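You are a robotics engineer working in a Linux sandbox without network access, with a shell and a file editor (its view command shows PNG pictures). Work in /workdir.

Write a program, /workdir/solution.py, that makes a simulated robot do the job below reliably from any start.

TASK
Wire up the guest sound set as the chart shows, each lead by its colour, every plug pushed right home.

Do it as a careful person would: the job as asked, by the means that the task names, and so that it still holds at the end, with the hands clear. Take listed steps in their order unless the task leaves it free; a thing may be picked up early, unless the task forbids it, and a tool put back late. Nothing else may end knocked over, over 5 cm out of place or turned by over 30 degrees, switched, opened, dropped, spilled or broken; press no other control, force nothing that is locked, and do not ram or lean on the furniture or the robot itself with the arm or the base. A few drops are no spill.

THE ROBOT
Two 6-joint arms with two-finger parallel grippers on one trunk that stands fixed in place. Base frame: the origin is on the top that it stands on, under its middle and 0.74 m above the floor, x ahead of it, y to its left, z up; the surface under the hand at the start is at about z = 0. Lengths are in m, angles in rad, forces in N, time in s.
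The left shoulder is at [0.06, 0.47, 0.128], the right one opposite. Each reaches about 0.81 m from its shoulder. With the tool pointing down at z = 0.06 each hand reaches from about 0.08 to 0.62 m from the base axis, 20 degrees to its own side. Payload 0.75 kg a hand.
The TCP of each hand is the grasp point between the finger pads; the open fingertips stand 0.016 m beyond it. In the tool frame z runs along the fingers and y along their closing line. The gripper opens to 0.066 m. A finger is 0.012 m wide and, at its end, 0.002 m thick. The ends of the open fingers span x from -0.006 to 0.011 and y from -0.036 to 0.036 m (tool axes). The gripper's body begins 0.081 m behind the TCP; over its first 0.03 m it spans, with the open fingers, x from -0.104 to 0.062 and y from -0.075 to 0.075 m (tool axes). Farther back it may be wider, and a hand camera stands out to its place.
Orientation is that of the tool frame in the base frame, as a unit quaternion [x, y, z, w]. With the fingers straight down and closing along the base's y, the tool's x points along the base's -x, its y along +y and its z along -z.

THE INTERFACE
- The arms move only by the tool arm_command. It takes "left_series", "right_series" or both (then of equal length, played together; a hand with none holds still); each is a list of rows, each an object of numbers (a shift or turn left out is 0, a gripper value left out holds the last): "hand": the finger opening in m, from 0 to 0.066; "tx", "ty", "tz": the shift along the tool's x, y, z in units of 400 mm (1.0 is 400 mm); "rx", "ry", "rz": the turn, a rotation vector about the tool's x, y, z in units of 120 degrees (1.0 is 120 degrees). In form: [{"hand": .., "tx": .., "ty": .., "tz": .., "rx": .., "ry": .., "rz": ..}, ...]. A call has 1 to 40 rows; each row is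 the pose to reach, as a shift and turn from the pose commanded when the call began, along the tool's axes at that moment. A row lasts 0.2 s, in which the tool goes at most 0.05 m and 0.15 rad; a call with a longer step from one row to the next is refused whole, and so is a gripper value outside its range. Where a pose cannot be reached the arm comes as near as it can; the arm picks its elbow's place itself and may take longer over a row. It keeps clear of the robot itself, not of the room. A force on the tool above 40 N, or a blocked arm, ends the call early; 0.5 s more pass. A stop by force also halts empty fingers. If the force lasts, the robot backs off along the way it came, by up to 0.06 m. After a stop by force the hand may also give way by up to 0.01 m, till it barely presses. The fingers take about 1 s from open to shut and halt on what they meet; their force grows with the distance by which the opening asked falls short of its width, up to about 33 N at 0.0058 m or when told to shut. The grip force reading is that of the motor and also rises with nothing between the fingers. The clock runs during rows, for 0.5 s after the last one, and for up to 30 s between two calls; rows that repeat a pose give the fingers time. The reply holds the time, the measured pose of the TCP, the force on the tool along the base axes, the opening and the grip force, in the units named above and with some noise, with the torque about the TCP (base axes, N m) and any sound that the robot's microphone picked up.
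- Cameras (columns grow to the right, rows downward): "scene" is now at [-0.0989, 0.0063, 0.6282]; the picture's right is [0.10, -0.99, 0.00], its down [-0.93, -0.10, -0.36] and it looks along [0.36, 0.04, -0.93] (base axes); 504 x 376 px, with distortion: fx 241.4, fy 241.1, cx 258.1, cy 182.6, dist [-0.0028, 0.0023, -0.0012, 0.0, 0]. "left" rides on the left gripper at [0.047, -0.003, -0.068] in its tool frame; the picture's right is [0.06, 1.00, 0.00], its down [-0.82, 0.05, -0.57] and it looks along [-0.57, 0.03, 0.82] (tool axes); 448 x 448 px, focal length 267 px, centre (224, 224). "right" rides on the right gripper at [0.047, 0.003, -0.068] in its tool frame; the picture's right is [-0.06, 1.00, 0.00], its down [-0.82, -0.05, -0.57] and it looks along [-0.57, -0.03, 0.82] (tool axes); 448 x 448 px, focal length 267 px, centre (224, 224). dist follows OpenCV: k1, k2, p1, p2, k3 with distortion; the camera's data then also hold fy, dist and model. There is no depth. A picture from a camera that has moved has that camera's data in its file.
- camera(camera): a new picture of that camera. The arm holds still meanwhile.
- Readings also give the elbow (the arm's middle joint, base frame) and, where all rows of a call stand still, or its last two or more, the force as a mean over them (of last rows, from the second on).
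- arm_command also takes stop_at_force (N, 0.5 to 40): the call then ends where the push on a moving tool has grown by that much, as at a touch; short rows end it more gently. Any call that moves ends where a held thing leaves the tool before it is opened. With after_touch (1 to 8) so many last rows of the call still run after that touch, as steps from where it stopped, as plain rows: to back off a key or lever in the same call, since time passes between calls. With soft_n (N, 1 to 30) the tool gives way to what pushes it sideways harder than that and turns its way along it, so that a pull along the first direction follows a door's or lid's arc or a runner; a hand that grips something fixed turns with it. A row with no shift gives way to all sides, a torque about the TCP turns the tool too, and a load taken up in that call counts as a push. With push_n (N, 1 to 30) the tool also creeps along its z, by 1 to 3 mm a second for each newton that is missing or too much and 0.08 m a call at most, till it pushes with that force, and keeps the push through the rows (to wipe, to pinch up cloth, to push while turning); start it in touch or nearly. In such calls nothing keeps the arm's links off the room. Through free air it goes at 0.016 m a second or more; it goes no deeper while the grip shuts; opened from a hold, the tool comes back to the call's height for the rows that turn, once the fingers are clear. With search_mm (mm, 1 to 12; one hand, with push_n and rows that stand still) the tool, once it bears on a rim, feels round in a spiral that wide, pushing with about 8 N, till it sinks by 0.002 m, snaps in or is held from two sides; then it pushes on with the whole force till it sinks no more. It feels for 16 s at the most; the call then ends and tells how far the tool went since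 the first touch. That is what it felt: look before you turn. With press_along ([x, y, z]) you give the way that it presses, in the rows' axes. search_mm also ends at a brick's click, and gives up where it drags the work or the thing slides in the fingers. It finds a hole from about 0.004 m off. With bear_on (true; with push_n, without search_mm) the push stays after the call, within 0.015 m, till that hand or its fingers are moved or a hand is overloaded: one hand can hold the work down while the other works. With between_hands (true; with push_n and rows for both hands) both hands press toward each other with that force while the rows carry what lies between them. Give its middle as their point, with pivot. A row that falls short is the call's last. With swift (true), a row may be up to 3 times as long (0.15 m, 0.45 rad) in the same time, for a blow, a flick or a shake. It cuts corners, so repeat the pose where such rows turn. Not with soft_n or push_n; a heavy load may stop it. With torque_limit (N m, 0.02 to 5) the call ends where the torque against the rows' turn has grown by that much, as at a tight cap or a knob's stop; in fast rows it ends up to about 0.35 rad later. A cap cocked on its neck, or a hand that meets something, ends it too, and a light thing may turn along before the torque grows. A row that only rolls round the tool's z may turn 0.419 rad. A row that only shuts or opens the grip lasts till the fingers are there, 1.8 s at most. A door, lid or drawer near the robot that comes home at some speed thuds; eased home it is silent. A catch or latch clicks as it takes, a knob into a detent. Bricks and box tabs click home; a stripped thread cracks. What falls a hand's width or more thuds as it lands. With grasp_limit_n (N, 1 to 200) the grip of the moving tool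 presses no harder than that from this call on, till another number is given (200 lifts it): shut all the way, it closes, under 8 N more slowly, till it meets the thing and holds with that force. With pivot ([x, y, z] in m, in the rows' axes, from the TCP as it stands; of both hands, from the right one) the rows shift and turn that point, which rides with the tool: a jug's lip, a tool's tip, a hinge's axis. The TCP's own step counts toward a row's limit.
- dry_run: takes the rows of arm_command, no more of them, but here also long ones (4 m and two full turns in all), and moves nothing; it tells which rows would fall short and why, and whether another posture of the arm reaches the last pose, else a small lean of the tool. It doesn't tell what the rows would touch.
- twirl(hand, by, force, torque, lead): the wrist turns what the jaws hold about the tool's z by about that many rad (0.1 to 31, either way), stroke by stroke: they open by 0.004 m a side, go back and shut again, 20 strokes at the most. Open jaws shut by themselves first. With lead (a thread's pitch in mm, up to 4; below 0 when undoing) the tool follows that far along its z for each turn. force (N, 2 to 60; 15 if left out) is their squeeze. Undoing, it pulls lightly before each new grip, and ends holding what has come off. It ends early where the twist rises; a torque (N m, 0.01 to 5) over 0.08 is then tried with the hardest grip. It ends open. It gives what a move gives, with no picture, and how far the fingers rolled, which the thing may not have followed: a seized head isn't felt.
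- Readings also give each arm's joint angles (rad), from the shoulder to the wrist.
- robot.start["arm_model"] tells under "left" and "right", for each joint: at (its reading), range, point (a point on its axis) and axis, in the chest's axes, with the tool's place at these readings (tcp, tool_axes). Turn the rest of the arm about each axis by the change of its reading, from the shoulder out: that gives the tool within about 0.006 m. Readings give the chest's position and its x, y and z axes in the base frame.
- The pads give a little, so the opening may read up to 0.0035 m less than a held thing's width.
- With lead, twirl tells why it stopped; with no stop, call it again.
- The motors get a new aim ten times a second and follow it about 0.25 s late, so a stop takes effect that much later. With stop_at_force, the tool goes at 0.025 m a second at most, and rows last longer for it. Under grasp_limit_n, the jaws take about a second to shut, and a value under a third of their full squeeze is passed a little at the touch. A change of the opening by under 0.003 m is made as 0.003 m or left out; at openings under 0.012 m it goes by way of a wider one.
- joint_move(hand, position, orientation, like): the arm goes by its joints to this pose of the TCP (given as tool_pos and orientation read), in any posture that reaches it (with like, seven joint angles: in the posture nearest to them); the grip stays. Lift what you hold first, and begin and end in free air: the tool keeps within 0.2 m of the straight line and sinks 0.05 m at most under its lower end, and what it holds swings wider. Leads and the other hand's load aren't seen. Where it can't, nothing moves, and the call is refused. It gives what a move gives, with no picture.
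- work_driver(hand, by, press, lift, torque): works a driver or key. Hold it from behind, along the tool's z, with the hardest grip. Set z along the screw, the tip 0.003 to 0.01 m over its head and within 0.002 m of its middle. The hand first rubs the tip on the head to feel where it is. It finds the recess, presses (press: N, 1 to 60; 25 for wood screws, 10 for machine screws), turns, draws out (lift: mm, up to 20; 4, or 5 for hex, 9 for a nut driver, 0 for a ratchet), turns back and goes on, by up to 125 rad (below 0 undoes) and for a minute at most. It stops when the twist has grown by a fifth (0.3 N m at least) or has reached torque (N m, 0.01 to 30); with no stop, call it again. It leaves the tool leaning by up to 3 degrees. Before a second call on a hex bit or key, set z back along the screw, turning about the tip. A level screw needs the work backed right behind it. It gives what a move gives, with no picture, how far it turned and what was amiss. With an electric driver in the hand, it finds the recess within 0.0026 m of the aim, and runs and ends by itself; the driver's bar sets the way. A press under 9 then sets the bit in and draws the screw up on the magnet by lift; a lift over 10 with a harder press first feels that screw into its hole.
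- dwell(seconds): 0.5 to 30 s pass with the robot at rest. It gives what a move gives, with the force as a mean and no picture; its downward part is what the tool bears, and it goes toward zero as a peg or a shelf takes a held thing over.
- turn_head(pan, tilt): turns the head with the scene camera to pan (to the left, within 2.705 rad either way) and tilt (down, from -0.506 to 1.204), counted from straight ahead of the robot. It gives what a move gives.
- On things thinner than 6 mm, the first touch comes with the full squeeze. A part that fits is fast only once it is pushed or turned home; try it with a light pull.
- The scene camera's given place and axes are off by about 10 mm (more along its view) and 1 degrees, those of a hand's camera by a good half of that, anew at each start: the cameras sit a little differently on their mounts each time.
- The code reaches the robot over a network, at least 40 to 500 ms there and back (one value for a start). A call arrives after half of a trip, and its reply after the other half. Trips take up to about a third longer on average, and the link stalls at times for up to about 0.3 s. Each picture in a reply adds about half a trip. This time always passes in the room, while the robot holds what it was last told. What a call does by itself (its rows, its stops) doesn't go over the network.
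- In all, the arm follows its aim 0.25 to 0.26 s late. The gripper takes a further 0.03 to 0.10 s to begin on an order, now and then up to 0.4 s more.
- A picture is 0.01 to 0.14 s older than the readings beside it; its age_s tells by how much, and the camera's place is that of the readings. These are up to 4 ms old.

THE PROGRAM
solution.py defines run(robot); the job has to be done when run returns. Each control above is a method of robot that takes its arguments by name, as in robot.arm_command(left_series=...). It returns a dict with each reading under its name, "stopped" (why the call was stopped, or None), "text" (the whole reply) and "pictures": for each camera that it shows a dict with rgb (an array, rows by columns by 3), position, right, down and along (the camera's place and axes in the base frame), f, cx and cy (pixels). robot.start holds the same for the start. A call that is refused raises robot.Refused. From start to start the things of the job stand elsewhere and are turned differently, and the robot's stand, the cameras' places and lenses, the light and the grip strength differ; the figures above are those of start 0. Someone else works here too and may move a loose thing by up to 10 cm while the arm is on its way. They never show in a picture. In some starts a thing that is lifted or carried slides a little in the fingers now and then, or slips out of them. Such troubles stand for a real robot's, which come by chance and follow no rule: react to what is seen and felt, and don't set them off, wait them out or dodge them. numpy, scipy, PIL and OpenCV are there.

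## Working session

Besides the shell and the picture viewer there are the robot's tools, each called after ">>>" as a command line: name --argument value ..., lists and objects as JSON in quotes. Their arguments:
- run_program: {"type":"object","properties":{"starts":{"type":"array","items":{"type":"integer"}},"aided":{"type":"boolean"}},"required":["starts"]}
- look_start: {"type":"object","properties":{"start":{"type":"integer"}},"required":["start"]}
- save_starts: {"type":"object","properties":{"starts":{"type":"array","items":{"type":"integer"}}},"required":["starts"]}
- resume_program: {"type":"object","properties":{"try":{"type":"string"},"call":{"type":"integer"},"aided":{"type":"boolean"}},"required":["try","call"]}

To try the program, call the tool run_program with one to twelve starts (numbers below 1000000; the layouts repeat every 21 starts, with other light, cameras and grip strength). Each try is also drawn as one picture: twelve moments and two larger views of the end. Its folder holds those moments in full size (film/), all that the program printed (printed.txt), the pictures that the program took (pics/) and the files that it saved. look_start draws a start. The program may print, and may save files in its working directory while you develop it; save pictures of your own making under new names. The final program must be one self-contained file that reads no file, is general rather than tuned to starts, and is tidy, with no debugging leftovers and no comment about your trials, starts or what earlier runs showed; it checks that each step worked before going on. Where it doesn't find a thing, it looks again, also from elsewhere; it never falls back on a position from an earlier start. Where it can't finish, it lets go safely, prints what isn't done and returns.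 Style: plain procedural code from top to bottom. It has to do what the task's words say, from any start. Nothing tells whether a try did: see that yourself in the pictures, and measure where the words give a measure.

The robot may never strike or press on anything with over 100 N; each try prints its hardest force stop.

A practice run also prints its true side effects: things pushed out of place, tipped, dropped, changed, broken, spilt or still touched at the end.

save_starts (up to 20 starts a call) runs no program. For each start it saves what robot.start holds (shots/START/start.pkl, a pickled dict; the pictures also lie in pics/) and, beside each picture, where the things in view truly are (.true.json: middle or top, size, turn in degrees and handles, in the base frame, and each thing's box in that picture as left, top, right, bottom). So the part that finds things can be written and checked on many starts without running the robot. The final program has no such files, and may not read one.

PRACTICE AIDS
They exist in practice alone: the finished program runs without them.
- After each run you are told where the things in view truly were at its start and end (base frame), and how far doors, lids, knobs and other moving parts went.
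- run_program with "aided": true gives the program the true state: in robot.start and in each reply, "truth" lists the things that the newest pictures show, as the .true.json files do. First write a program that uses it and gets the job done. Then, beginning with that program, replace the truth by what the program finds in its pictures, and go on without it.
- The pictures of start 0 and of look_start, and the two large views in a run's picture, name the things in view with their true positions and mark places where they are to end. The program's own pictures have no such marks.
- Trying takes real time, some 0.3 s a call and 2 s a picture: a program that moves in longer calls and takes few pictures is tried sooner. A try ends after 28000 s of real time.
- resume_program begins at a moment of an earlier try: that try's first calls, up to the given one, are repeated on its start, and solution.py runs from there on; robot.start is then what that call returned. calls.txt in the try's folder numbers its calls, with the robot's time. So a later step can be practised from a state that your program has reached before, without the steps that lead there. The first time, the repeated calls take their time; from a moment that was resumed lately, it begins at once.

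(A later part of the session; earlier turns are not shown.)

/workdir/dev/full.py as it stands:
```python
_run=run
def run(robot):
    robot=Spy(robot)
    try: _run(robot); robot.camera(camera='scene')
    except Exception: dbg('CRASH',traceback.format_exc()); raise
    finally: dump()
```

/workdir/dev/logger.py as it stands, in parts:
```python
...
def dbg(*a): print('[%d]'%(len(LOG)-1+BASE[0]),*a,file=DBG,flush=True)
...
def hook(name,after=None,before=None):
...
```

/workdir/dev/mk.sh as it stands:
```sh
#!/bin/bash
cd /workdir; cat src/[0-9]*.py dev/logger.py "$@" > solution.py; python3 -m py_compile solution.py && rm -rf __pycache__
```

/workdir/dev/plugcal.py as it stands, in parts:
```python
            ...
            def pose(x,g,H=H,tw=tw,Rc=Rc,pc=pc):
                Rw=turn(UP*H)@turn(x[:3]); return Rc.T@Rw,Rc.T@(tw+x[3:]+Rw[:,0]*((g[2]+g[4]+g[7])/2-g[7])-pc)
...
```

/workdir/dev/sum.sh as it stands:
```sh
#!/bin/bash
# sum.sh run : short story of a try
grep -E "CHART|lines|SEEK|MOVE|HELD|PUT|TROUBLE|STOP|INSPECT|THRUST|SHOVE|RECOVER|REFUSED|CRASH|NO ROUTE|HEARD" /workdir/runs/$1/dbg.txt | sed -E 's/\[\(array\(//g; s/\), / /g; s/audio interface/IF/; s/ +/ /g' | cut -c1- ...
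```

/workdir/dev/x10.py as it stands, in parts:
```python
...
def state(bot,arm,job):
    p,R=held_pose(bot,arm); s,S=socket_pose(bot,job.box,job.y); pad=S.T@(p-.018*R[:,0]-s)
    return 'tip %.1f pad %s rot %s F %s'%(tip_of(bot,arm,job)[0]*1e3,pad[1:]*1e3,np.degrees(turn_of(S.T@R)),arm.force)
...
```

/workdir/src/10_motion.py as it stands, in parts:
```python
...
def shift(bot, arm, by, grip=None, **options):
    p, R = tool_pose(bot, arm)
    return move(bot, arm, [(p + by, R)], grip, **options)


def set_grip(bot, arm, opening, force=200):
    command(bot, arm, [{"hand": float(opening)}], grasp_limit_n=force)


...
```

>>> resume_program --try "028_start525015" --call 218

```text
start 525015: the program ran to its end; ended at 360 s after 57 calls; force stops 0; side effects: none; picture: runs/030_start525015/film.png
truly, at the start (base frame, m): yellow lead middle [0.128, 0.241, 0.003]; yellow plug middle [0.102, 0.1, 0.006], turned 178.0 degrees; yellow plug middle [0.143, 0.098, 0.006], turned 178.0 degrees; red lead middle [0.226, 0.307, 0.003]; red plug middle [0.216, 0.156, 0.007], turned -176.0 degrees; red plug middle [0.257, 0.159, 0.007], turned -176.0 degrees; blue lead middle [0.208, -0.204, 0.003]; blue plug middle [0.198, -0.05, 0.007], turned -14.0 degrees; blue plug middle [0.239, -0.06, 0.007], turned -14.0 degrees; purple lead middle [0.077, -0.259, 0.003]; purple plug middle [0.128, -0.128, 0.006], turned -30.0 degrees; purple plug middle [0.165, -0.149, 0.006], turned -30.0 degrees; mic preamp middle [0.363, 0.205, 0.037], turned -91.0 degrees; headphone amp middle [0.346, -0.191, 0.037], turned -92.0 degrees; audio interface middle [0.361, 0.018, 0.039], turned -86.0 degrees; jingle player middle [0.326, 0.331, 0.032], turned -97.0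 degrees
truly, at the end (base frame, m): yellow lead middle [0.188, 0.219, 0.012]; yellow plug middle [0.318, 0.104, 0.03], turned -90.0 degrees; yellow plug middle [0.318, 0.33, 0.03], turned -90.0 degrees; red lead middle [0.18, 0.13, 0.013]; red plug middle [0.326, 0.049, 0.03], turned -90.0 degrees; red plug middle [0.325, 0.204, 0.03], turned -90.0 degrees; blue lead middle [0.208, -0.204, 0.003]; blue plug middle [0.198, -0.05, 0.007], turned -14.0 degrees; blue plug middle [0.239, -0.06, 0.007], turned -14.0 degrees; purple lead middle [0.077, -0.259, 0.003]; purple plug middle [0.128, -0.128, 0.006], turned -30.0 degrees; purple plug middle [0.165, -0.149, 0.006], turned -30.0 degrees; field recorder middle [0.381, -0.324, 0.031], turned -90.0 degrees; jingle player middle [0.381, 0.33, 0.032], turned -90.0 degrees; mic preamp middle [0.381, 0.204, 0.037], turned -90.0 degrees; headphone amp middle [0.381, -0.191, 0.037], turned -90.0 degrees
```

```bash
cd /workdir && cat > /tmp/r2.py <<'EOF'
DONE=set()
def once(k):
    if k in DONE: return False
    DONE.add(k); dbg('*** FAKE',k); return True
def nudge(bot,box,d):
    bot.state[box.slots]+=d
    if box.seated_at is not None: box.seated_at=box.seated_at+d
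def _b(bot,arm,job):
    if job.box.name=='mic preamp' and once('preamp nearer'): nudge(bot,job.box,[0.045,0.03,0.1])
    if job.label=='PHONES' and once('interface aside'): nudge(bot,job.box,[0.012,0.055,0.0])
    if job.label=='AUX' and once('drop'):
        shift(bot,arm,np.array([0.05,0,0.04])); set_grip(bot,arm,0.03); set_grip(bot,arm,0.0)
hook('bring',before=_b)
def _c(bot,job):
    if job.box.name=='field recorder' and once('recorder'): nudge(bot,job.box,[0.05,-0.08,0.2])
    if job.box.name=='jingle player' and once('jingle'): nudge(bot,job.box,[0.09,-0.03,-0.2])
hook('connect',before=_c)
_grab=grab
def grab(bot,arm,job,pose,failed):
    if job.colour=='blue' and once('blue plug'): pose=(pose[0]+[0.03,0.03,0],pose[1])
    return _grab(bot,arm,job,pose,failed)
EOF
dev/mk.sh /tmp/r2.py dev/full.py
```

```text
(no output)
```

>>> run_program --starts '[19,7,13]' --aided true

```text
start 19: the program ran to its end; ended at 869 s after 601 calls; force stops 0; side effects: none; picture: runs/031_start19/film.png
truly, at the start (base frame, m): yellow lead middle [0.19, 0.209, 0.004]; yellow plug middle [0.102, 0.095, 0.006], turned 150.0 degrees; yellow plug middle [0.138, 0.075, 0.006], turned 152.0 degrees; red lead middle [0.253, 0.261, 0.004]; red plug middle [0.232, 0.115, 0.007], turned 175.0 degrees; red plug middle [0.27, 0.107, 0.007], turned -180.0 degrees; blue lead middle [0.211, -0.218, 0.003]; blue plug middle [0.21, -0.066, 0.007], turned -7.0 degrees; blue plug middle [0.252, -0.072, 0.007], turned -7.0 degrees; purple lead middle [0.14, -0.178, 0.003]; purple plug middle [0.095, -0.044, 0.006], turned 10.0 degrees; purple plug middle [0.136, -0.037, 0.006], turned 10.0 degrees; mic preamp middle [0.358, 0.21, 0.037], turned -97.0 degrees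; headphone amp middle [0.376, -0.173, 0.037], turned -89.0 degrees; audio interface middle [0.355, 0.018, 0.039], turned -84.0 degrees; wiring chart middle [0.542, 0.01, 0.139], turned -90.0 degrees
truly, at the end (base frame, m): yellow lead middle [0.249, 0.251, 0.018]; yellow plug middle [0.318, 0.106, 0.03], turned -91.0 degrees; yellow plug middle [0.317, 0.336, 0.03], turned -89.0 degrees; red lead middle [0.249, 0.196, 0.017]; red plug middle [0.326, 0.214, 0.03], turned -90.0 degrees; red plug middle [0.326, 0.051, 0.03], turned -90.0 degrees; blue lead middle [0.19, -0.112, 0.014]; blue plug middle [0.326, -0.009, 0.03], turned -90.0 degrees; blue plug middle [0.326, -0.172, 0.03], turned -90.0 degrees; purple lead middle [0.189, -0.175, 0.013]; purple plug middle [0.315, -0.065, 0.03], turned -90.0 degrees; purple plug middle [0.316, -0.299, 0.03], turned -90.0 degrees; jingle player middle [0.381, 0.336, 0.032], turned -90.0 degrees; field recorder middle [0.381, -0.3, 0.031], turned -90.0 degrees; mic preamp middle [0.381, 0.214, 0.037], turned -90.0 degrees; headphone amp middle [0.381, -0.172, 0.037], turned -90.0 degrees

start 7: the program ran to its end; ended at 327 s after 326 calls; force stops 0; side effects: none; picture: runs/031_start7/film.png
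truly, at the start (base frame, m): yellow lead middle [0.142, 0.188, 0.003]; yellow plug middle [0.189, 0.052, 0.006], turned -153.0 degrees; yellow plug middle [0.226, 0.071, 0.006], turned -152.0 degrees; red lead middle [0.346, 0.276, 0.003]; red plug middle [0.325, 0.126, 0.007], turned -180.0 degrees; red plug middle [0.367, 0.126, 0.007], turned -180.0 degrees; blue lead middle [0.314, -0.194, 0.003]; blue plug middle [0.352, -0.047, 0.007], turned -22.0 degrees; blue plug middle [0.391, -0.063, 0.007], turned -22.0 degrees; purple lead middle [0.192, -0.251, 0.003]; purple plug middle [0.232, -0.115, 0.006], turned -25.0 degrees; purple plug middle [0.27, -0.133, 0.006], turned -25.0 degrees; mic preamp middle [0.464, 0.209, 0.037], turned -84.0 degrees; headphone amp middle [0.467, -0.173, 0.037], turned -90.0 degrees; audio interface middle [0.48, 0.01, 0.039], turned -90.0 degrees; field recorder middle [0.458, -0.311, 0.031], turned -106.0 degrees
truly, at the end (base frame, m): yellow lead middle [0.142, 0.188, 0.003]; yellow plug middle [0.189, 0.052, 0.006], turned -153.0 degrees; yellow plug middle [0.226, 0.071, 0.006], turned -152.0 degrees; red lead middle [0.346, 0.276, 0.003]; red plug middle [0.325, 0.126, 0.007], turned -180.0 degrees; red plug middle [0.367, 0.126, 0.007], turned -180.0 degrees; blue lead middle [0.314, -0.194, 0.003]; blue plug middle [0.352, -0.047, 0.007], turned -22.0 degrees; purple lead middle [0.192, -0.251, 0.003]; purple plug middle [0.232, -0.115, 0.006], turned -25.0 degrees; purple plug middle [0.27, -0.133, 0.006], turned -25.0 degrees; audio interface middle [0.481, 0.01, 0.039], turned -90.0 degrees; headphone amp middle [0.467, -0.173, 0.037], turned -90.0 degrees; mic preamp middle [0.481, 0.209, 0.037], turned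 -90.0 degrees; field recorder middle [0.458, -0.311, 0.031], turned -106.0 degrees; wiring chart middle [0.641, 0.002, 0.139], turned -90.0 degrees
Not done: the yellow plug is not home in the jingle player's OUT socket.
Not done: the red plug is not home in the mic preamp's OUT socket.
Not done: the red plug is not home in the audio interface's MIC socket.
Not done: the yellow plug is not home in the audio interface's AUX socket.
Not done: the purple plug is not home in the field recorder's USB socket.
Not done: the blue plug is not home in the headphone amp's IN socket.
Not done: the blue plug is not home in the audio interface's PHONES socket.
Not done: the purple plug is not home in the audio interface's USB socket.

start 13: the program ran to its end; ended at 780 s after 575 calls; force stops 0; side effects: none; picture: runs/031_start13/film.png
truly, at the start (base frame, m): yellow lead middle [0.152, 0.25, 0.005]; yellow plug middle [0.093, 0.123, 0.006], turned 168.0 degrees; yellow plug middle [0.134, 0.104, 0.006], turned 174.0 degrees; red lead middle [0.187, 0.213, 0.004]; red plug middle [0.225, 0.067, 0.007], turned -160.0 degrees; red plug middle [0.264, 0.082, 0.007], turned -155.0 degrees; blue lead middle [0.278, -0.223, 0.005]; blue plug middle [0.252, -0.078, 0.007], turned 10.0 degrees; blue plug middle [0.294, -0.07, 0.007], turned 10.0 degrees; purple lead middle [0.167, -0.169, 0.003]; purple plug middle [0.098, -0.046, 0.006], turned 21.0 degrees; purple plug middle [0.137, -0.031, 0.006], turned 21.0 degrees; mic preamp middle [0.368, 0.188, 0.037], turned -90.0 degrees; audio interface middle [0.379, 0.006, 0.039], turned -89.0 degrees; headphone amp middle [0.363, -0.184, 0.037], turned -98.0 degrees; jingle player middle [0.354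, 0.314, 0.032], turned -90.0 degrees
truly, at the end (base frame, m): yellow lead middle [0.187, 0.205, 0.012]; yellow plug middle [0.318, 0.091, 0.03], turned -90.0 degrees; yellow plug middle [0.317, 0.316, 0.03], turned -91.0 degrees; red lead middle [0.181, 0.113, 0.013]; red plug middle [0.326, 0.036, 0.03], turned -90.0 degrees; red plug middle [0.326, 0.188, 0.03], turned -90.0 degrees; blue lead middle [0.18, -0.097, 0.016]; blue plug middle [0.326, -0.024, 0.03], turned -90.0 degrees; blue plug middle [0.325, -0.187, 0.03], turned -91.0 degrees; purple lead middle [0.189, -0.198, 0.013]; purple plug middle [0.315, -0.079, 0.03], turned -90.0 degrees; purple plug middle [0.314, -0.314, 0.03], turned -90.0 degrees; jingle player middle [0.38, 0.315, 0.032], turned -91.0 degrees; field recorder middle [0.38, -0.314, 0.031], turned -90.0 degrees; mic preamp middle [0.381, 0.188, 0.037], turned -90.0 degrees; headphone amp middle [0.38, -0.188, 0.037], turned -91.0 degrees
```

```bash
cd /workdir; dev/sum.sh 031_start7 | head -150; cat /tmp/r2.py
```

```text
[6] lines [(-77, 0.42 (-6, 0.44 (-76, 0.39 (-4, 0.43 (119, 0.34 (63, 0.37 (116, 0.32 (63, 0.33)]
[6] CHART [('yellow', 'jingl', 'OUT', 'l' ('red', 'mic p', 'OUT', 'l' ('red', 'audio', 'MIC', 'l' ('yellow', 'audio', 'AUX', 'l' (
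[37] REFUSED arm_command row 1 steps farther than a row can; nothing moved
[37] RECOVER row 1 steps farther than a row can; nothing moved
[38] REFUSED arm_command row 1 steps farther than a row can; nothing moved
[38] RECOVER row 1 steps farther than a row can; nothing moved
[40] REFUSED arm_command row 1 steps farther than a row can; nothing moved
[40] RECOVER row 1 steps farther than a row can; nothing moved
[41] REFUSED arm_command row 1 steps farther than a row can; nothing moved
[41] RECOVER row 1 steps farther than a row can; nothing moved
[43] REFUSED arm_command row 1 steps farther than a row can; nothing moved
[43] RECOVER row 1 steps farther than a row can; nothing moved
[44] REFUSED arm_command row 1 steps farther than a row can; nothing moved
[44] RECOVER row 1 steps farther than a row can; nothing moved
[47] REFUSED arm_command row 1 steps farther than a row can; nothing moved
[47] RECOVER row 1 steps farther than a row can; nothing moved
[48] REFUSED arm_command row 1 steps farther than a row can; nothing moved
[48] REFUSED arm_command row 1 steps farther than a row can; nothing moved
[48] RECOVER row 1 steps farther than a row can; nothing moved
[49] REFUSED arm_command row 1 steps farther than a row can; nothing moved
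[49] REFUSED arm_command row 1 steps farther than a row can; nothing moved
[49] RECOVER row 1 steps farther than a row can; nothing moved
[50] REFUSED arm_command row 1 steps farther than a row can; nothing moved
[50] REFUSED arm_command row 1 steps farther than a row can; nothing moved
[50] RECOVER row 1 steps farther than a row can; nothing moved
[51] REFUSED arm_command row 1 steps farther than a row can; nothing moved
[51] REFUSED arm_command row 1 steps farther than a row can; nothing moved
[51] RECOVER row 1 steps farther than a row can; nothing moved
[52] REFUSED arm_command row 1 steps farther than a row can; nothing moved
[52] REFUSED arm_command row 1 steps farther than a row can; nothing moved
[52] RECOVER row 1 steps farther than a row can; nothing moved
[53] REFUSED arm_command row 1 steps farther than a row can; nothing moved
[53] REFUSED arm_command row 1 steps farther than a row can; nothing moved
[53] RECOVER row 1 steps farther than a row can; nothing moved
[54] REFUSED arm_command row 1 steps farther than a row can; nothing moved
[54] REFUSED arm_command row 1 steps farther than a row can; nothing moved
[54] RECOVER row 1 steps farther than a row can; nothing moved
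[55] REFUSED arm_command row 1 steps farther than a row can; nothing moved
[55] REFUSED arm_command row 1 steps farther than a row can; nothing moved
[55] RECOVER row 1 steps farther than a row can; nothing moved
[56] REFUSED arm_command row 1 steps farther than a row can; nothing moved
[56] REFUSED arm_command row 1 steps farther than a row can; nothing moved
[56] RECOVER row 1 steps farther than a row can; nothing moved
[57] REFUSED arm_command row 1 steps farther than a row can; nothing moved
[57] REFUSED arm_command row 1 steps farther than a row can; nothing moved
[57] RECOVER row 1 steps farther than a row can; nothing moved
[58] REFUSED arm_command row 1 steps farther than a row can; nothing moved
[58] REFUSED arm_command row 1 steps farther than a row can; nothing moved
[58] RECOVER row 1 steps farther than a row can; nothing moved
[59] REFUSED arm_command row 1 steps farther than a row can; nothing moved
[59] REFUSED arm_command row 1 steps farther than a row can; nothing moved
[59] RECOVER row 1 steps farther than a row can; nothing moved
[61] REFUSED arm_command row 1 steps farther than a row can; nothing moved
[61] RECOVER row 1 steps farther than a row can; nothing moved
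[63] REFUSED arm_command row 1 steps farther than a row can; nothing moved
[63] RECOVER row 1 steps farther than a row can; nothing moved
[65] REFUSED arm_command row 1 steps farther than a row can; nothing moved
[65] RECOVER row 1 steps farther than a row can; nothing moved
[67] REFUSED arm_command row 1 steps farther than a row can; nothing moved
[67] RECOVER row 1 steps farther than a row can; nothing moved
[69] REFUSED arm_command row 1 steps farther than a row can; nothing moved
[69] RECOVER row 1 steps farther than a row can; nothing moved
[71] REFUSED arm_command row 1 steps farther than a row can; nothing moved
[71] RECOVER row 1 steps farther than a row can; nothing moved
[72] REFUSED arm_command row 1 steps farther than a row can; nothing moved
[72] RECOVER row 1 steps farther than a row can; nothing moved
[73] REFUSED arm_command row 1 steps farther than a row can; nothing moved
[73] RECOVER row 1 steps farther than a row can; nothing moved
[74] REFUSED arm_command row 1 steps farther than a row can; nothing moved
[74] RECOVER row 1 steps farther than a row can; nothing moved
[75] REFUSED arm_command row 1 steps farther than a row can; nothing moved
[75] RECOVER row 1 steps farther than a row can; nothing moved
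[76] REFUSED arm_command row 1 steps farther than a row can; nothing moved
[76] RECOVER row 1 steps farther than a row can; nothing moved
[78] REFUSED arm_command row 1 steps farther than a row can; nothing moved
[78] RECOVER row 1 steps farther than a row can; nothing moved
[79] REFUSED arm_command row 1 steps farther than a row can; nothing moved
[79] REFUSED arm_command row 1 steps farther than a row can; nothing moved
[79] RECOVER row 1 steps farther than a row can; nothing moved
[80] REFUSED arm_command row 1 steps farther than a row can; nothing moved
[80] REFUSED arm_command row 1 steps farther than a row can; nothing moved
[80] RECOVER row 1 steps farther than a row can; nothing moved
[81] REFUSED arm_command row 1 steps farther than a row can; nothing moved
[81] REFUSED arm_command row 1 steps farther than a row can; nothing moved
[81] RECOVER row 1 steps farther than a row can; nothing moved
[82] REFUSED arm_command row 1 steps farther than a row can; nothing moved
[82] REFUSED arm_command row 1 steps farther than a row can; nothing moved
[82] RECOVER row 1 steps farther than a row can; nothing moved
[83] REFUSED arm_command row 1 steps farther than a row can; nothing moved
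[83] REFUSED arm_command row 1 steps farther than a row can; nothing moved
[83] RECOVER row 1 steps farther than a row can; nothing moved
[84] REFUSED arm_command row 1 steps farther than a row can; nothing moved
[84] REFUSED arm_command row 1 steps farther than a row can; nothing moved
[84] RECOVER row 1 steps farther than a row can; nothing moved
[85] REFUSED arm_command row 1 steps farther than a row can; nothing moved
[85] REFUSED arm_command row 1 steps farther than a row can; nothing moved
[85] RECOVER row 1 steps farther than a row can; nothing moved
[86] REFUSED arm_command row 1 steps farther than a row can; nothing moved
[86] REFUSED arm_command row 1 steps farther than a row can; nothing moved
[86] RECOVER row 1 steps farther than a row can; nothing moved
[87] REFUSED arm_command row 1 steps farther than a row can; nothing moved
[87] REFUSED arm_command row 1 steps farther than a row can; nothing moved
[87] RECOVER row 1 steps farther than a row can; nothing moved
[88] REFUSED arm_command row 1 steps farther than a row can; nothing moved
[88] REFUSED arm_command row 1 steps farther than a row can; nothing moved
[88] RECOVER row 1 steps farther than a row can; nothing moved
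[89] REFUSED arm_command row 1 steps farther than a row can; nothing moved
[89] REFUSED arm_command row 1 steps farther than a row can; nothing moved
[89] RECOVER row 1 steps farther than a row can; nothing moved
[90] REFUSED arm_command row 1 steps farther than a row can; nothing moved
[90] REFUSED arm_command row 1 steps farther than a row can; nothing moved
[90] RECOVER row 1 steps farther than a row can; nothing moved
[92] REFUSED arm_command row 1 steps farther than a row can; nothing moved
[92] RECOVER row 1 steps farther than a row can; nothing moved
[94] REFUSED arm_command row 1 steps farther than a row can; nothing moved
[94] RECOVER row 1 steps farther than a row can; nothing moved
[96] REFUSED arm_command row 1 steps farther than a row can; nothing moved
[96] RECOVER row 1 steps farther than a row can; nothing moved
[98] REFUSED arm_command row 1 steps farther than a row can; nothing moved
[98] RECOVER row 1 steps farther than a row can; nothing moved
[100] REFUSED arm_command row 1 steps farther than a row can; nothing moved
[100] RECOVER row 1 steps farther than a row can; nothing moved
[102] REFUSED arm_command row 1 steps farther than a row can; nothing moved
[102] RECOVER row 1 steps farther than a row can; nothing moved
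[103] REFUSED arm_command row 1 steps farther than a row can; nothing moved
[103] RECOVER row 1 steps farther than a row can; nothing moved
[104] REFUSED arm_command row 1 steps farther than a row can; nothing moved
[104] RECOVER row 1 steps farther than a row can; nothing moved
[105] REFUSED arm_command row 1 steps farther than a row can; nothing moved
[105] RECOVER row 1 steps farther than a row can; nothing moved
[106] REFUSED arm_command row 1 steps farther than a row can; nothing moved
[106] RECOVER row 1 steps farther than a row can; nothing moved
[107] REFUSED arm_command row 1 steps farther than a row can; nothing moved
[107] RECOVER row 1 steps farther than a row can; nothing moved
[109] REFUSED arm_command row 1 steps farther than a row can; nothing moved
[109] RECOVER row 1 steps farther than a row can; nothing moved
[110] REFUSED arm_command row 1 steps farther than a row can; nothing moved
[110] REFUSED arm_command row 1 steps farther than a row can; nothing moved
[110] RECOVER row 1 steps farther than a row can; nothing moved
[111] REFUSED arm_command row 1 steps farther than a row can; nothing moved
[111] REFUSED arm_command row 1 steps farther than a row can; nothing moved
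[111] RECOVER row 1 steps farther than a row can; nothing moved
[112] REFUSED arm_command row 1 steps farther than a row can; nothing moved
[112] REFUSED arm_command row 1 steps farther than a row can; nothing moved
[112] RECOVER row 1 steps farther than a row can; nothing moved
[113] REFUSED arm_command row 1 steps farther than a row can; nothing moved
[113] REFUSED arm_command row 1 steps farther than a row can; nothing moved
[113] RECOVER row 1 steps farther than a row can; nothing moved
[114] REFUSED arm_command row 1 steps farther than a row can; nothing moved
[114] REFUSED arm_command row 1 steps farther than a row can; nothing moved
DONE=set()
def once(k):
    if k in DONE: return False
    DONE.add(k); dbg('*** FAKE',k); return True
def nudge(bot,box,d):
    bot.state[box.slots]+=d
    if box.seated_at is not None: box.seated_at=box.seated_at+d
def _b(bot,arm,job):
    if job.box.name=='mic preamp' and once('preamp nearer'): nudge(bot,job.box,[0.045,0.03,0.1])
    if job.label=='PHONES' and once('interface aside'): nudge(bot,job.box,[0.012,0.055,0.0])
    if job.label=='AUX' and once('drop'):
        shift(bot,arm,np.array([0.05,0,0.04])); set_grip(bot,arm,0.03); set_grip(bot,arm,0.0)
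hook('bring',before=_b)
def _c(bot,job):
    if job.box.name=='field recorder' and once('recorder'): nudge(bot,job.box,[0.05,-0.08,0.2])
    if job.box.name=='jingle player' and once('jingle'): nudge(bot,job.box,[0.09,-0.03,-0.2])
hook('connect',before=_c)
_grab=grab
def grab(bot,arm,job,pose,failed):
    if job.colour=='blue' and once('blue plug'): pose=(pose[0]+[0.03,0.03,0],pose[1])
    return _grab(bot,arm,job,pose,failed)
```

```bash
cd /workdir; wc -l src/*.py; cat src/00_head.py src/10_motion.py
```

```text
   60 src/00_head.py
  217 src/10_motion.py
  182 src/20_edges.py
   42 src/30_fingers.py
  102 src/40_world.py
  128 src/50_plugs.py
   57 src/55_scene.py
   55 src/57_chart.py
  126 src/60_room.py
   87 src/70_boxes.py
  242 src/80_pick.py
  126 src/85_insert.py
   66 src/90_job.py
 1490 total
"""Wires up the guest sound set: four leads, eight plugs, each steered home by the hand's camera."""

from itertools import product
from types import SimpleNamespace

import cv2
import numpy as np
from scipy.spatial.transform import Rotation

UP = np.array([0.0, 0.0, 1.0])
JOINTS = [0, 1, 3, 4, 5, 6]
DEAD_BAND = np.array([0.0062, 0.0098, 0.0068, 0.0026, 0.0017, 0.0056])
STIFFNESS = np.array([80.0, 200.0, 220.0, 42.0, 60.0, 20.0])
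FINGER = np.array([[-0.0161, 0.0046, -0.03], [0.0007, 0.0, 0.016], [0.011, 0.0, 0.016], [0.0181, 0.0171, -0.02]])
PAD = np.array([0.006, 0.0, 0.016])
TRAVEL_HEIGHTS = {False: (0.09, 0.13, 0.2), True: (0.06, 0.085, 0.12)}
ELBOW_ROOM = 0.105
HEAD_POSES = ((0.0, 1.08), (0.15, 0.95), (-0.15, 1.18), (-0.1, 0.85))
# Where a hand looks for plugs: so far before the interface, so far to its own side, and its heading in degrees.
LOOKOUTS = ((0.11, 0.22, -90), (0.2, 0.18, 10), (0.2, 0.05, -10), (0.05, 0.1, -130), (0.1, 0.1, 70), (0.11, -0.02, -90), (0.2, -0.15, -20))
EMPTY_GAP = 0.002
SLACK_CORD = 0.45
HOME, MOUTH = 0.0012, 0.0025

# A box's frame: the middle of its front's lower edge, x into the box. Sockets are (label, y, kind).
BOX_DEPTH, BOX_ROUNDING, SOCKET_HEIGHT = 0.1, 0.0055, 0.0304
BOXES = {
    "jingle player": dict(paint="grey", push=12, width=0.11, height=0.0603, ring=0.00955, sockets=[("OUT", 0.0, "mini")]),
    "mic preamp": dict(paint="green", push=12, width=0.09, height=0.063, ring=0.01015, sockets=[("OUT", 0.0, "jack")]),
    "audio interface": dict(paint="black", push=22, width=0.24, height=0.067, ring=0.01035, sockets=[
        ("AUX", 0.085, "mini"), ("MIC", 0.03, "jack"), ("PHONES", -0.03, "jack"), ("USB", -0.085, "flat")]),
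    "headphone amp": dict(paint="orange", push=12, width=0.09, height=0.0635, ring=0.00995, sockets=[("IN", 0.0, "jack")]),
    "field recorder": dict(paint="grey", push=12, width=0.11, height=0.061, ring=0.01002, sockets=[("USB", 0.0, "flat")]),
}

# Where the chart draws the sockets, if its green panel is at -1 and its orange one at 1.
CHART_SOCKETS = (-1.67, -1.0, -0.45, -0.16, 0.15, 0.43, 1.0, 1.67)

# A plug's frame: the middle of its barrel's front, x along the pin. Sizes across are half sizes.
BARREL, RELIEF = 0.03, 0.01
KINDS = {
    "mini": SimpleNamespace(flat=False, across=(0.0059, 0.0059), pin=0.014, hole=(0.00219, 0.00219)),
    "jack": SimpleNamespace(flat=False, across=(0.00685, 0.00685), pin=0.03, hole=(0.00363, 0.00363)),
    "flat": SimpleNamespace(flat=True, across=(0.00895, 0.0056), pin=0.009, hole=(0.00663, 0.00281)),
}

# hue: the way from the table's colour in (log red/green, log blue/green); tint: weights that bring the colour out;
# ink: the angle of that way, from the paper's colour, for its line on the chart.
COLOURS = {
    "red": SimpleNamespace(hue=(1.05, 0.24), tint=(1.0, -1.2, 0.0), ink=-0.03),
    "yellow": SimpleNamespace(hue=(0.0, -1.0), tint=(0.0, 1.0, -1.2), ink=-1.3),
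    "blue": SimpleNamespace(hue=(-0.9, 0.87), tint=(-1.0, 0.0, 1.0), ink=1.98),
    "purple": SimpleNamespace(hue=(0.55, 1.34), tint=(0.0, -1.0, 1.0), ink=1.12),
}


class Trouble(Exception):
    """A step did not work out."""


# ---------------------------------------------------------------- arms

def turn(vector):
    return cv2.Rodrigues(np.asarray(vector, float))[0]


def turn_of(matrix):
    return Rotation.from_matrix(matrix).as_rotvec()


def unit(vector):
    return vector / np.linalg.norm(vector, axis=-1, keepdims=True)


def level(heading):
    return np.array([np.cos(heading), np.sin(heading), 0.0])


def heading_of(vector):
    return np.arctan2(vector[1], vector[0])


def wrap(angle):
    return (angle + np.pi) % (2 * np.pi) - np.pi


def tool_axes(heading, tilt, lean=0.0):
    """Fingers down, tipped forward by tilt; lean moves the wrist to the right of the heading."""
    ahead, side = level(heading), level(heading + np.pi / 2)
    z = np.sin(tilt) * ahead - np.cos(tilt) * UP
    return turn(ahead * lean) @ np.column_stack([np.cross(side, z), side, z])


def new_arm(bot, name):
    model, chest = bot.robot.start["arm_model"][name], np.array(bot.robot.start["chest position"])
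    return SimpleNamespace(
        name=name, side=1 if name == "left" else -1, band=DEAD_BAND, held=None, job=None, mount=None, wood=None, seen_at=None,
        slots=np.arange(6) + (0 if name == "left" else 6),
        at=np.array(model["at"])[JOINTS], range=np.array(model["range"])[JOINTS],
        point=np.array(model["point"])[JOINTS] + chest, axis=unit(np.array(model["axis"])[JOINTS]),
        tcp=np.array(model["tcp"]) + chest,
        axes=Rotation.from_matrix(np.array(model["tool_axes"]).T).as_matrix())


def note(bot, reply):
    """Keeps the readings of a reply."""
    for arm in bot.arms.values():
        if arm.name + "_tool_pos" in reply:
            arm.q = np.array(reply[arm.name + "_joint angles"])[JOINTS]
            arm.p = np.array(reply[arm.name + "_tool_pos"])
            arm.R = Rotation.from_quat(reply[arm.name + "_orientation"]).as_matrix()
            arm.gap = reply[arm.name + "_finger_gap"]
            arm.force = np.array(reply[arm.name + "_contact_force"])
    bot.heard = str(reply.get("heard"))
    return reply


def forward(arm, q):
    """Tool place, tool axes, Jacobian and the joints' places at these joint angles."""
    R, t = np.eye(3), np.zeros(3)
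    axes, points = np.empty((6, 3)), np.empty((6, 3))
    for i in range(6):
        axes[i], points[i] = R @ arm.axis[i], R @ arm.point[i] + t
        step = turn(axes[i] * (q[i] - arm.at[i]))
        R, t = step @ R, step @ (t - points[i]) + points[i]
    p = R @ arm.tcp + t
    return p, R @ arm.axes, np.vstack([np.cross(axes, p - points).T, axes.T]), points


def true_joints(bot, arm):
    return arm.q + bot.state[arm.slots]


def tool_pose(bot, arm):
    return forward(arm, true_joints(bot, arm))[:2]


def inverse(arm, p, R, q):
    """Joint angles near q for a pose, or None."""
    q = q.copy()
    for _ in range(30):
        here, axes, jacobian, _ = forward(arm, q)
        miss = np.r_[p - here, turn_of(R @ axes.T)]
        if np.abs(miss).max() < 2e-5:
            return q if np.all((q > arm.range[:, 0] + 0.02) & (q < arm.range[:, 1] - 0.02)) else None
        step = np.linalg.solve(jacobian.T @ jacobian + 1e-6 * np.eye(6), jacobian.T @ miss)
        q += step / max(1.0, np.abs(step).max() / 0.4)
    return None


def sag(arm, q):
    """How far the motors' aims must lie off the joint angles to bear the arm's weight."""
    _, _, jacobian, points = forward(arm, q)
    axes = jacobian[3:].T
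    lever = lambda joint, place: np.cross(axes[joint], place - points[joint])[2]
    hand = points[5]
    return np.array([0.0, 0.045 * lever(1, (points[2] + 2 * hand) / 3), 0.028 * lever(2, hand), 0.0, 0.0, 0.0])


def joint_path(arm, q, poses, step=0.035, wait=0):
    """Joint angles, one set a row, along straight lines through the poses; None if out of reach."""
    p0, R0 = forward(arm, q)[:2]
    path = []
    for p, R in poses:
        swing = turn_of(R @ R0.T)
        count = int(max(1, np.ceil(np.linalg.norm(p - p0) / step), np.ceil(np.linalg.norm(swing) / 0.11)))
        for k in range(1, count + 1):
            last, q = q, inverse(arm, p0 + (p - p0) * k / count, turn(swing * k / count) @ R0, q)
            if q is None or np.abs(q - last).max() > 0.7:
                return None
            path.append(q)
        path += [q] * wait * (count > 1 and p is not poses[-1][0])
        p0, R0 = p, R
    return path


def row_to(origin, pose, grip):
    shift = origin[1].T @ (pose[0] - origin[0]) / 0.4
    swing = turn_of(origin[1].T @ pose[1]) / np.radians(120)
    row = dict(zip(("tx", "ty", "tz", "rx", "ry", "rz"), map(float, np.r_[shift, swing])))
    return row if grip is None else {**row, "hand": float(grip)}


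def command(bot, arm, rows, **options):
    return note(bot, bot.robot.arm_command(**{arm.name + "_series": rows}, **options))


def drive(bot, arm, aims, grip=None, **options):
    """Takes the motors' aims through these joint angles; tells whether nothing stopped the arm."""
    pose_of = lambda q: forward(arm, q + sag(arm, q))[:2]
    last, origin, rows = arm.aim, pose_of(arm.aim), []
    for aim in aims:
        before, after = pose_of(last), pose_of(aim)
        if np.linalg.norm(after[0] - before[0]) > 0.048 or np.linalg.norm(turn_of(after[1] @ before[1].T)) > 0.145:
            rows.append(row_to(origin, pose_of((last + aim) / 2), grip))
        rows.append(row_to(origin, after, grip))
        last = aim
    stopped = command(bot, arm, rows + rows[-1:], **options)["stopped"]
    arm.aim = arm.q if stopped else last
    return not stopped


def follow(bot, arm, path, grip=None, **options):
    """Plays a joint path. Each joint's aim leads it by the dead band of its friction, which is learnt on the way."""
    for first in range(0, len(path), 18):
        before = q = arm.q
        old = np.clip(arm.aim - q, -arm.band, arm.band)
        lead, aims = old, []
        for goal in np.array(path[first:first + 18]) - bot.state[arm.slots]:
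            lead = np.where(np.abs(goal - q) > 0.0006, arm.band * np.sign(goal - q), lead)
            aims.append(goal + lead)
            q = goal
        if not drive(bot, arm, aims, grip, **options):
            return False
        if np.abs(q - before).max() < 0.08 and np.linalg.norm(arm.force) < 8:
            learnt = arm.band + 0.35 * (q - arm.q) * np.sign(lead) * (lead * old < 0)
            arm.band = np.clip(learnt, 0.7 * DEAD_BAND, 1.7 * DEAD_BAND)
        stuck = np.abs(arm.q - before) < 0.0008
        arm.aim = arm.q + np.clip(lead + np.where(stuck, q - arm.q, 0.0), -arm.band, arm.band)
    return True


def move(bot, arm, poses, grip=None, step=0.035, wait=0, **options):
    """Goes along straight lines through the poses; tells whether nothing stopped it."""
    path = joint_path(arm, true_joints(bot, arm), poses, step, wait)
    if path is None:
        raise Trouble("a pose is out of the %s arm's reach" % arm.name)
    return follow(bot, arm, path, grip, **options)


def shift(bot, arm, by, grip=None, **options):
    p, R = tool_pose(bot, arm)
    return move(bot, arm, [(p + by, R)], grip, **options)


def set_grip(bot, arm, opening, force=200):
    command(bot, arm, [{"hand": float(opening)}], grasp_limit_n=force)


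def spiral(arm, jacobian, way):
    """Changes of the motors' aims that take the tool round the line of its way, a little outward and back in."""
    angle = np.linspace(0, 6 * np.pi, 36)[:, None]
    shifts = 0.0018 * np.sin(angle / 6) * (np.cos(angle) * np.cross(way, UP) + np.sin(angle) * UP)
    turns = np.linalg.solve(jacobian, np.c_[shifts, 0 * shifts].T).T
    return turns + arm.band * np.clip(np.gradient(turns, axis=0) / 0.0004, -1, 1)


def thrust(bot, arm, start, point, way, stride, far, most, mouth=-np.inf):
    """Pushes a point of the tool (tool frame) along a way that begins at a pose; tells whether something snapped.

    It ends at a snap, after going so far, or where the most force gets no farther. If it is held up before the
    mouth of a hole, it pushes lightly and feels round for it. The soft joints are aimed at the straight line,
    each strained by just its share of the force, so that the hand does not push sideways.
    """
    def come():
        p, R = tool_pose(bot, arm)
        return (p + R @ point - start[0] - start[1] @ point) @ way

    done, force, snapped = come(), 0.0, False
    for _ in range(40):
        q = inverse(arm, start[0] + (done + stride) * way, start[1], true_joints(bot, arm))
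        if q is None:
            break
        jacobian = forward(arm, q)[2]
        strain = jacobian.T @ np.r_[way, np.cross(start[1] @ point, way)] * force / STIFFNESS
        leads = [arm.band * np.clip(2 * np.linalg.solve(jacobian, np.r_[way, 0.0, 0.0, 0.0]), -1, 1)]
        if done < mouth and force > 2.5:
            leads = spiral(arm, jacobian, way)
        free = drive(bot, arm, q - bot.state[arm.slots] + strain + leads)
        last, done, snapped = done, come(), "snap" in bot.heard
        force = max(0.0, force + 3 * (last + stride - done) / stride)
        if snapped or not free or done > far or force > (8 if done < mouth else most):
            break
    drive(bot, arm, np.linspace(arm.aim, arm.q, 4)[1:])
    return snapped or "snap" in bot.heard
```

```bash
cd /workdir; grep -n "" runs/031_start7/dbg.txt | cut -c1-260 | head -90; sed -n 25,45p runs/031_start7/calls.txt | cut -c1-300
```

```text
1:[6]  lines [(-77, 0.42), (-6, 0.44), (-76, 0.39), (-4, 0.43), (119, 0.34), (63, 0.37), (116, 0.32), (63, 0.33)]
2:[6] CHART [('yellow', 'jingl', 'OUT', 'l'), ('red', 'mic p', 'OUT', 'l'), ('red', 'audio', 'MIC', 'l'), ('yellow', 'audio', 'AUX', 'l'), ('purple', 'field', 'USB', 'r'), ('blue', 'headp', 'IN', 'r'), ('blue', 'audio', 'PHONES', 'r'), ('purple', 'audio', 'USB
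3:[10] see_box mic preamp True ((69, 74), (28, 28), (12, 12)) 1.2 [411.8 204.1   7.2]
4:[12] see_box audio interface True ((45, 61), (56, 56), (24, 24)) 0.8 [426.5  10.7   0.9]
5:[14] see_box jingle player True ((75, 77), (28, 28), (12, 12)) 0.3 [416.3 340.9   9.7]
6:[14] SEAT mic preamp
7:[16]     push 0 (array([401.4, 201.6,  39.5]), array([-5. ,  2.7,  0.3]))
8:[17]     push 0 (array([403.9, 196.8,  38.4]), array([-9.2,  2.1,  0.5]))
9:[18]     push 2 (array([408.4, 198.3,  38.3]), array([-9. ,  3.6,  0.6]))
10:[19]     push 3 (array([416. , 200.1,  39.7]), array([-10.2,   2.9,  -0.8]))
11:[20]     push 4 (array([420.5, 199.6,  38. ]), array([-12.,   4.,   1.]))
12:[21]     push 5 (array([421.4, 199.4,  35.3]), array([-19.4,   4.3,   0.4]))
13:[22]     push 8 (array([421.7, 197.6,  36.1]), array([-21. ,   1.7,   0.3]))
14:[23]     push 10 (array([421.1, 196.5,  35.9]), array([-26.8,   5.8,   0.1]))
15:[24]     push 14 (array([421.8, 197.4,  36.1]), array([-2.7,  1.1, -1.9]))
16:[27] see_box mic preamp True ((70, 74), (28, 28), (12, 12)) 0.5 [428.  207.3   0.4]
17:[27] SEAT audio interface
18:[29]     push 0 (array([416.9,   6.1,  40.9]), array([-6.3,  6.4, -0.3]))
19:[30]     push 2 (array([416.9,   4.9,  41.2]), array([-9.2,  6.7,  0.5]))
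20:[31]     push 5 (array([417.1,   4.4,  40.9]), array([-14.1,   8.7,  -0.1]))
21:[32]     push 8 (array([417.9,   4.1,  41.2]), array([-12.,   1.,   1.]))
22:[33]     push 11 (array([418.2,   3.4,  40.8]), array([-16.8,   2.3,   0.7]))
23:[34]     push 14 (array([418. ,   3.6,  41. ]), array([-21.2,   6.3,  -0.8]))
24:[35]     push 17 (array([418.1,   3.5,  40.7]), array([-25.6,   7.1,   1.3]))
25:[36]     push 20 (array([418.2,   3.1,  40.8]), array([-23.8,  -1.7,   1.2]))
26:[37]     push 23 (array([337.5, -39.7,  37.7]), array([-1.4,  3.1,  0. ]))
27:[37] REFUSED arm_command row 1 steps farther than a row can; nothing moved
28:[37] RECOVER row 1 steps farther than a row can; nothing moved
29:[38] REFUSED arm_command row 1 steps farther than a row can; nothing moved
30:[38] RECOVER row 1 steps farther than a row can; nothing moved
31:[40] REFUSED arm_command row 1 steps farther than a row can; nothing moved
32:[40] RECOVER row 1 steps farther than a row can; nothing moved
33:[41] REFUSED arm_command row 1 steps farther than a row can; nothing moved
34:[41] RECOVER row 1 steps farther than a row can; nothing moved
35:[43] REFUSED arm_command row 1 steps farther than a row can; nothing moved
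36:[43] RECOVER row 1 steps farther than a row can; nothing moved
37:[44] REFUSED arm_command row 1 steps farther than a row can; nothing moved
38:[44] RECOVER row 1 steps farther than a row can; nothing moved
39:[46] *** FAKE jingle
40:[46] CONNECT yellow jingle player
41:[47] REFUSED arm_command row 1 steps farther than a row can; nothing moved
42:[47] RECOVER row 1 steps farther than a row can; nothing moved
43:[48] REFUSED arm_command row 1 steps farther than a row can; nothing moved
44:[48] CONNECT yellow jingle player
45:[48] REFUSED arm_command row 1 steps farther than a row can; nothing moved
46:[48] RECOVER row 1 steps farther than a row can; nothing moved
47:[49] REFUSED arm_command row 1 steps farther than a row can; nothing moved
48:[49] CONNECT yellow jingle player
49:[49] REFUSED arm_command row 1 steps farther than a row can; nothing moved
50:[49] RECOVER row 1 steps farther than a row can; nothing moved
51:[50] REFUSED arm_command row 1 steps farther than a row can; nothing moved
52:[50] CONNECT red mic preamp
53:[50] REFUSED arm_command row 1 steps farther than a row can; nothing moved
54:[50] RECOVER row 1 steps farther than a row can; nothing moved
55:[51] REFUSED arm_command row 1 steps farther than a row can; nothing moved
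56:[51] CONNECT red mic preamp
57:[51] REFUSED arm_command row 1 steps farther than a row can; nothing moved
58:[51] RECOVER row 1 steps farther than a row can; nothing moved
59:[52] REFUSED arm_command row 1 steps farther than a row can; nothing moved
60:[52] CONNECT red mic preamp
61:[52] REFUSED arm_command row 1 steps farther than a row can; nothing moved
62:[52] RECOVER row 1 steps farther than a row can; nothing moved
63:[53] REFUSED arm_command row 1 steps farther than a row can; nothing moved
64:[53] CONNECT red audio interface
65:[53] REFUSED arm_command row 1 steps farther than a row can; nothing moved
66:[53] RECOVER row 1 steps farther than a row can; nothing moved
67:[54] REFUSED arm_command row 1 steps farther than a row can; nothing moved
68:[54] CONNECT red audio interface
69:[54] REFUSED arm_command row 1 steps farther than a row can; nothing moved
70:[54] RECOVER row 1 steps farther than a row can; nothing moved
71:[55] REFUSED arm_command row 1 steps farther than a row can; nothing moved
72:[55] CONNECT red audio interface
73:[55] REFUSED arm_command row 1 steps farther than a row can; nothing moved
74:[55] RECOVER row 1 steps farther than a row can; nothing moved
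75:[56] REFUSED arm_command row 1 steps farther than a row can; nothing moved
76:[56] CONNECT yellow audio interface
77:[56] REFUSED arm_command row 1 steps farther than a row can; nothing moved
78:[56] RECOVER row 1 steps farther than a row can; nothing moved
79:[57] REFUSED arm_command row 1 steps farther than a row can; nothing moved
80:[57] CONNECT yellow audio interface
81:[57] REFUSED arm_command row 1 steps farther than a row can; nothing moved
82:[57] RECOVER row 1 steps farther than a row can; nothing moved
83:[58] REFUSED arm_command row 1 steps farther than a row can; nothing moved
84:[58] CONNECT yellow audio interface
85:[58] REFUSED arm_command row 1 steps farther than a row can; nothing moved
86:[58] RECOVER row 1 steps farther than a row can; nothing moved
87:[59] REFUSED arm_command row 1 steps farther than a row can; nothing moved
88:[59] *** FAKE recorder
89:[59] CONNECT purple field recorder
90:[59] REFUSED arm_command row 1 steps farther than a row can; nothing moved
25 48.0 s arm_command
26 50.8 s arm_command
27 51.3 s camera
28 55.3 s arm_command
29 56.6 s arm_command
30 58.1 s arm_command
31 59.5 s arm_command
32 60.8 s arm_command
33 62.2 s arm_command
34 63.5 s arm_command
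35 64.9 s arm_command
36 66.2 s arm_command
37 68.5 s arm_command
38 70.3 s arm_command
39 72.1 s arm_command
40 73.6 s arm_command
41 75.5 s arm_command
42 77.7 s arm_command
43 79.3 s arm_command
44 81.4 s arm_command
45 83.7 s arm_command
```

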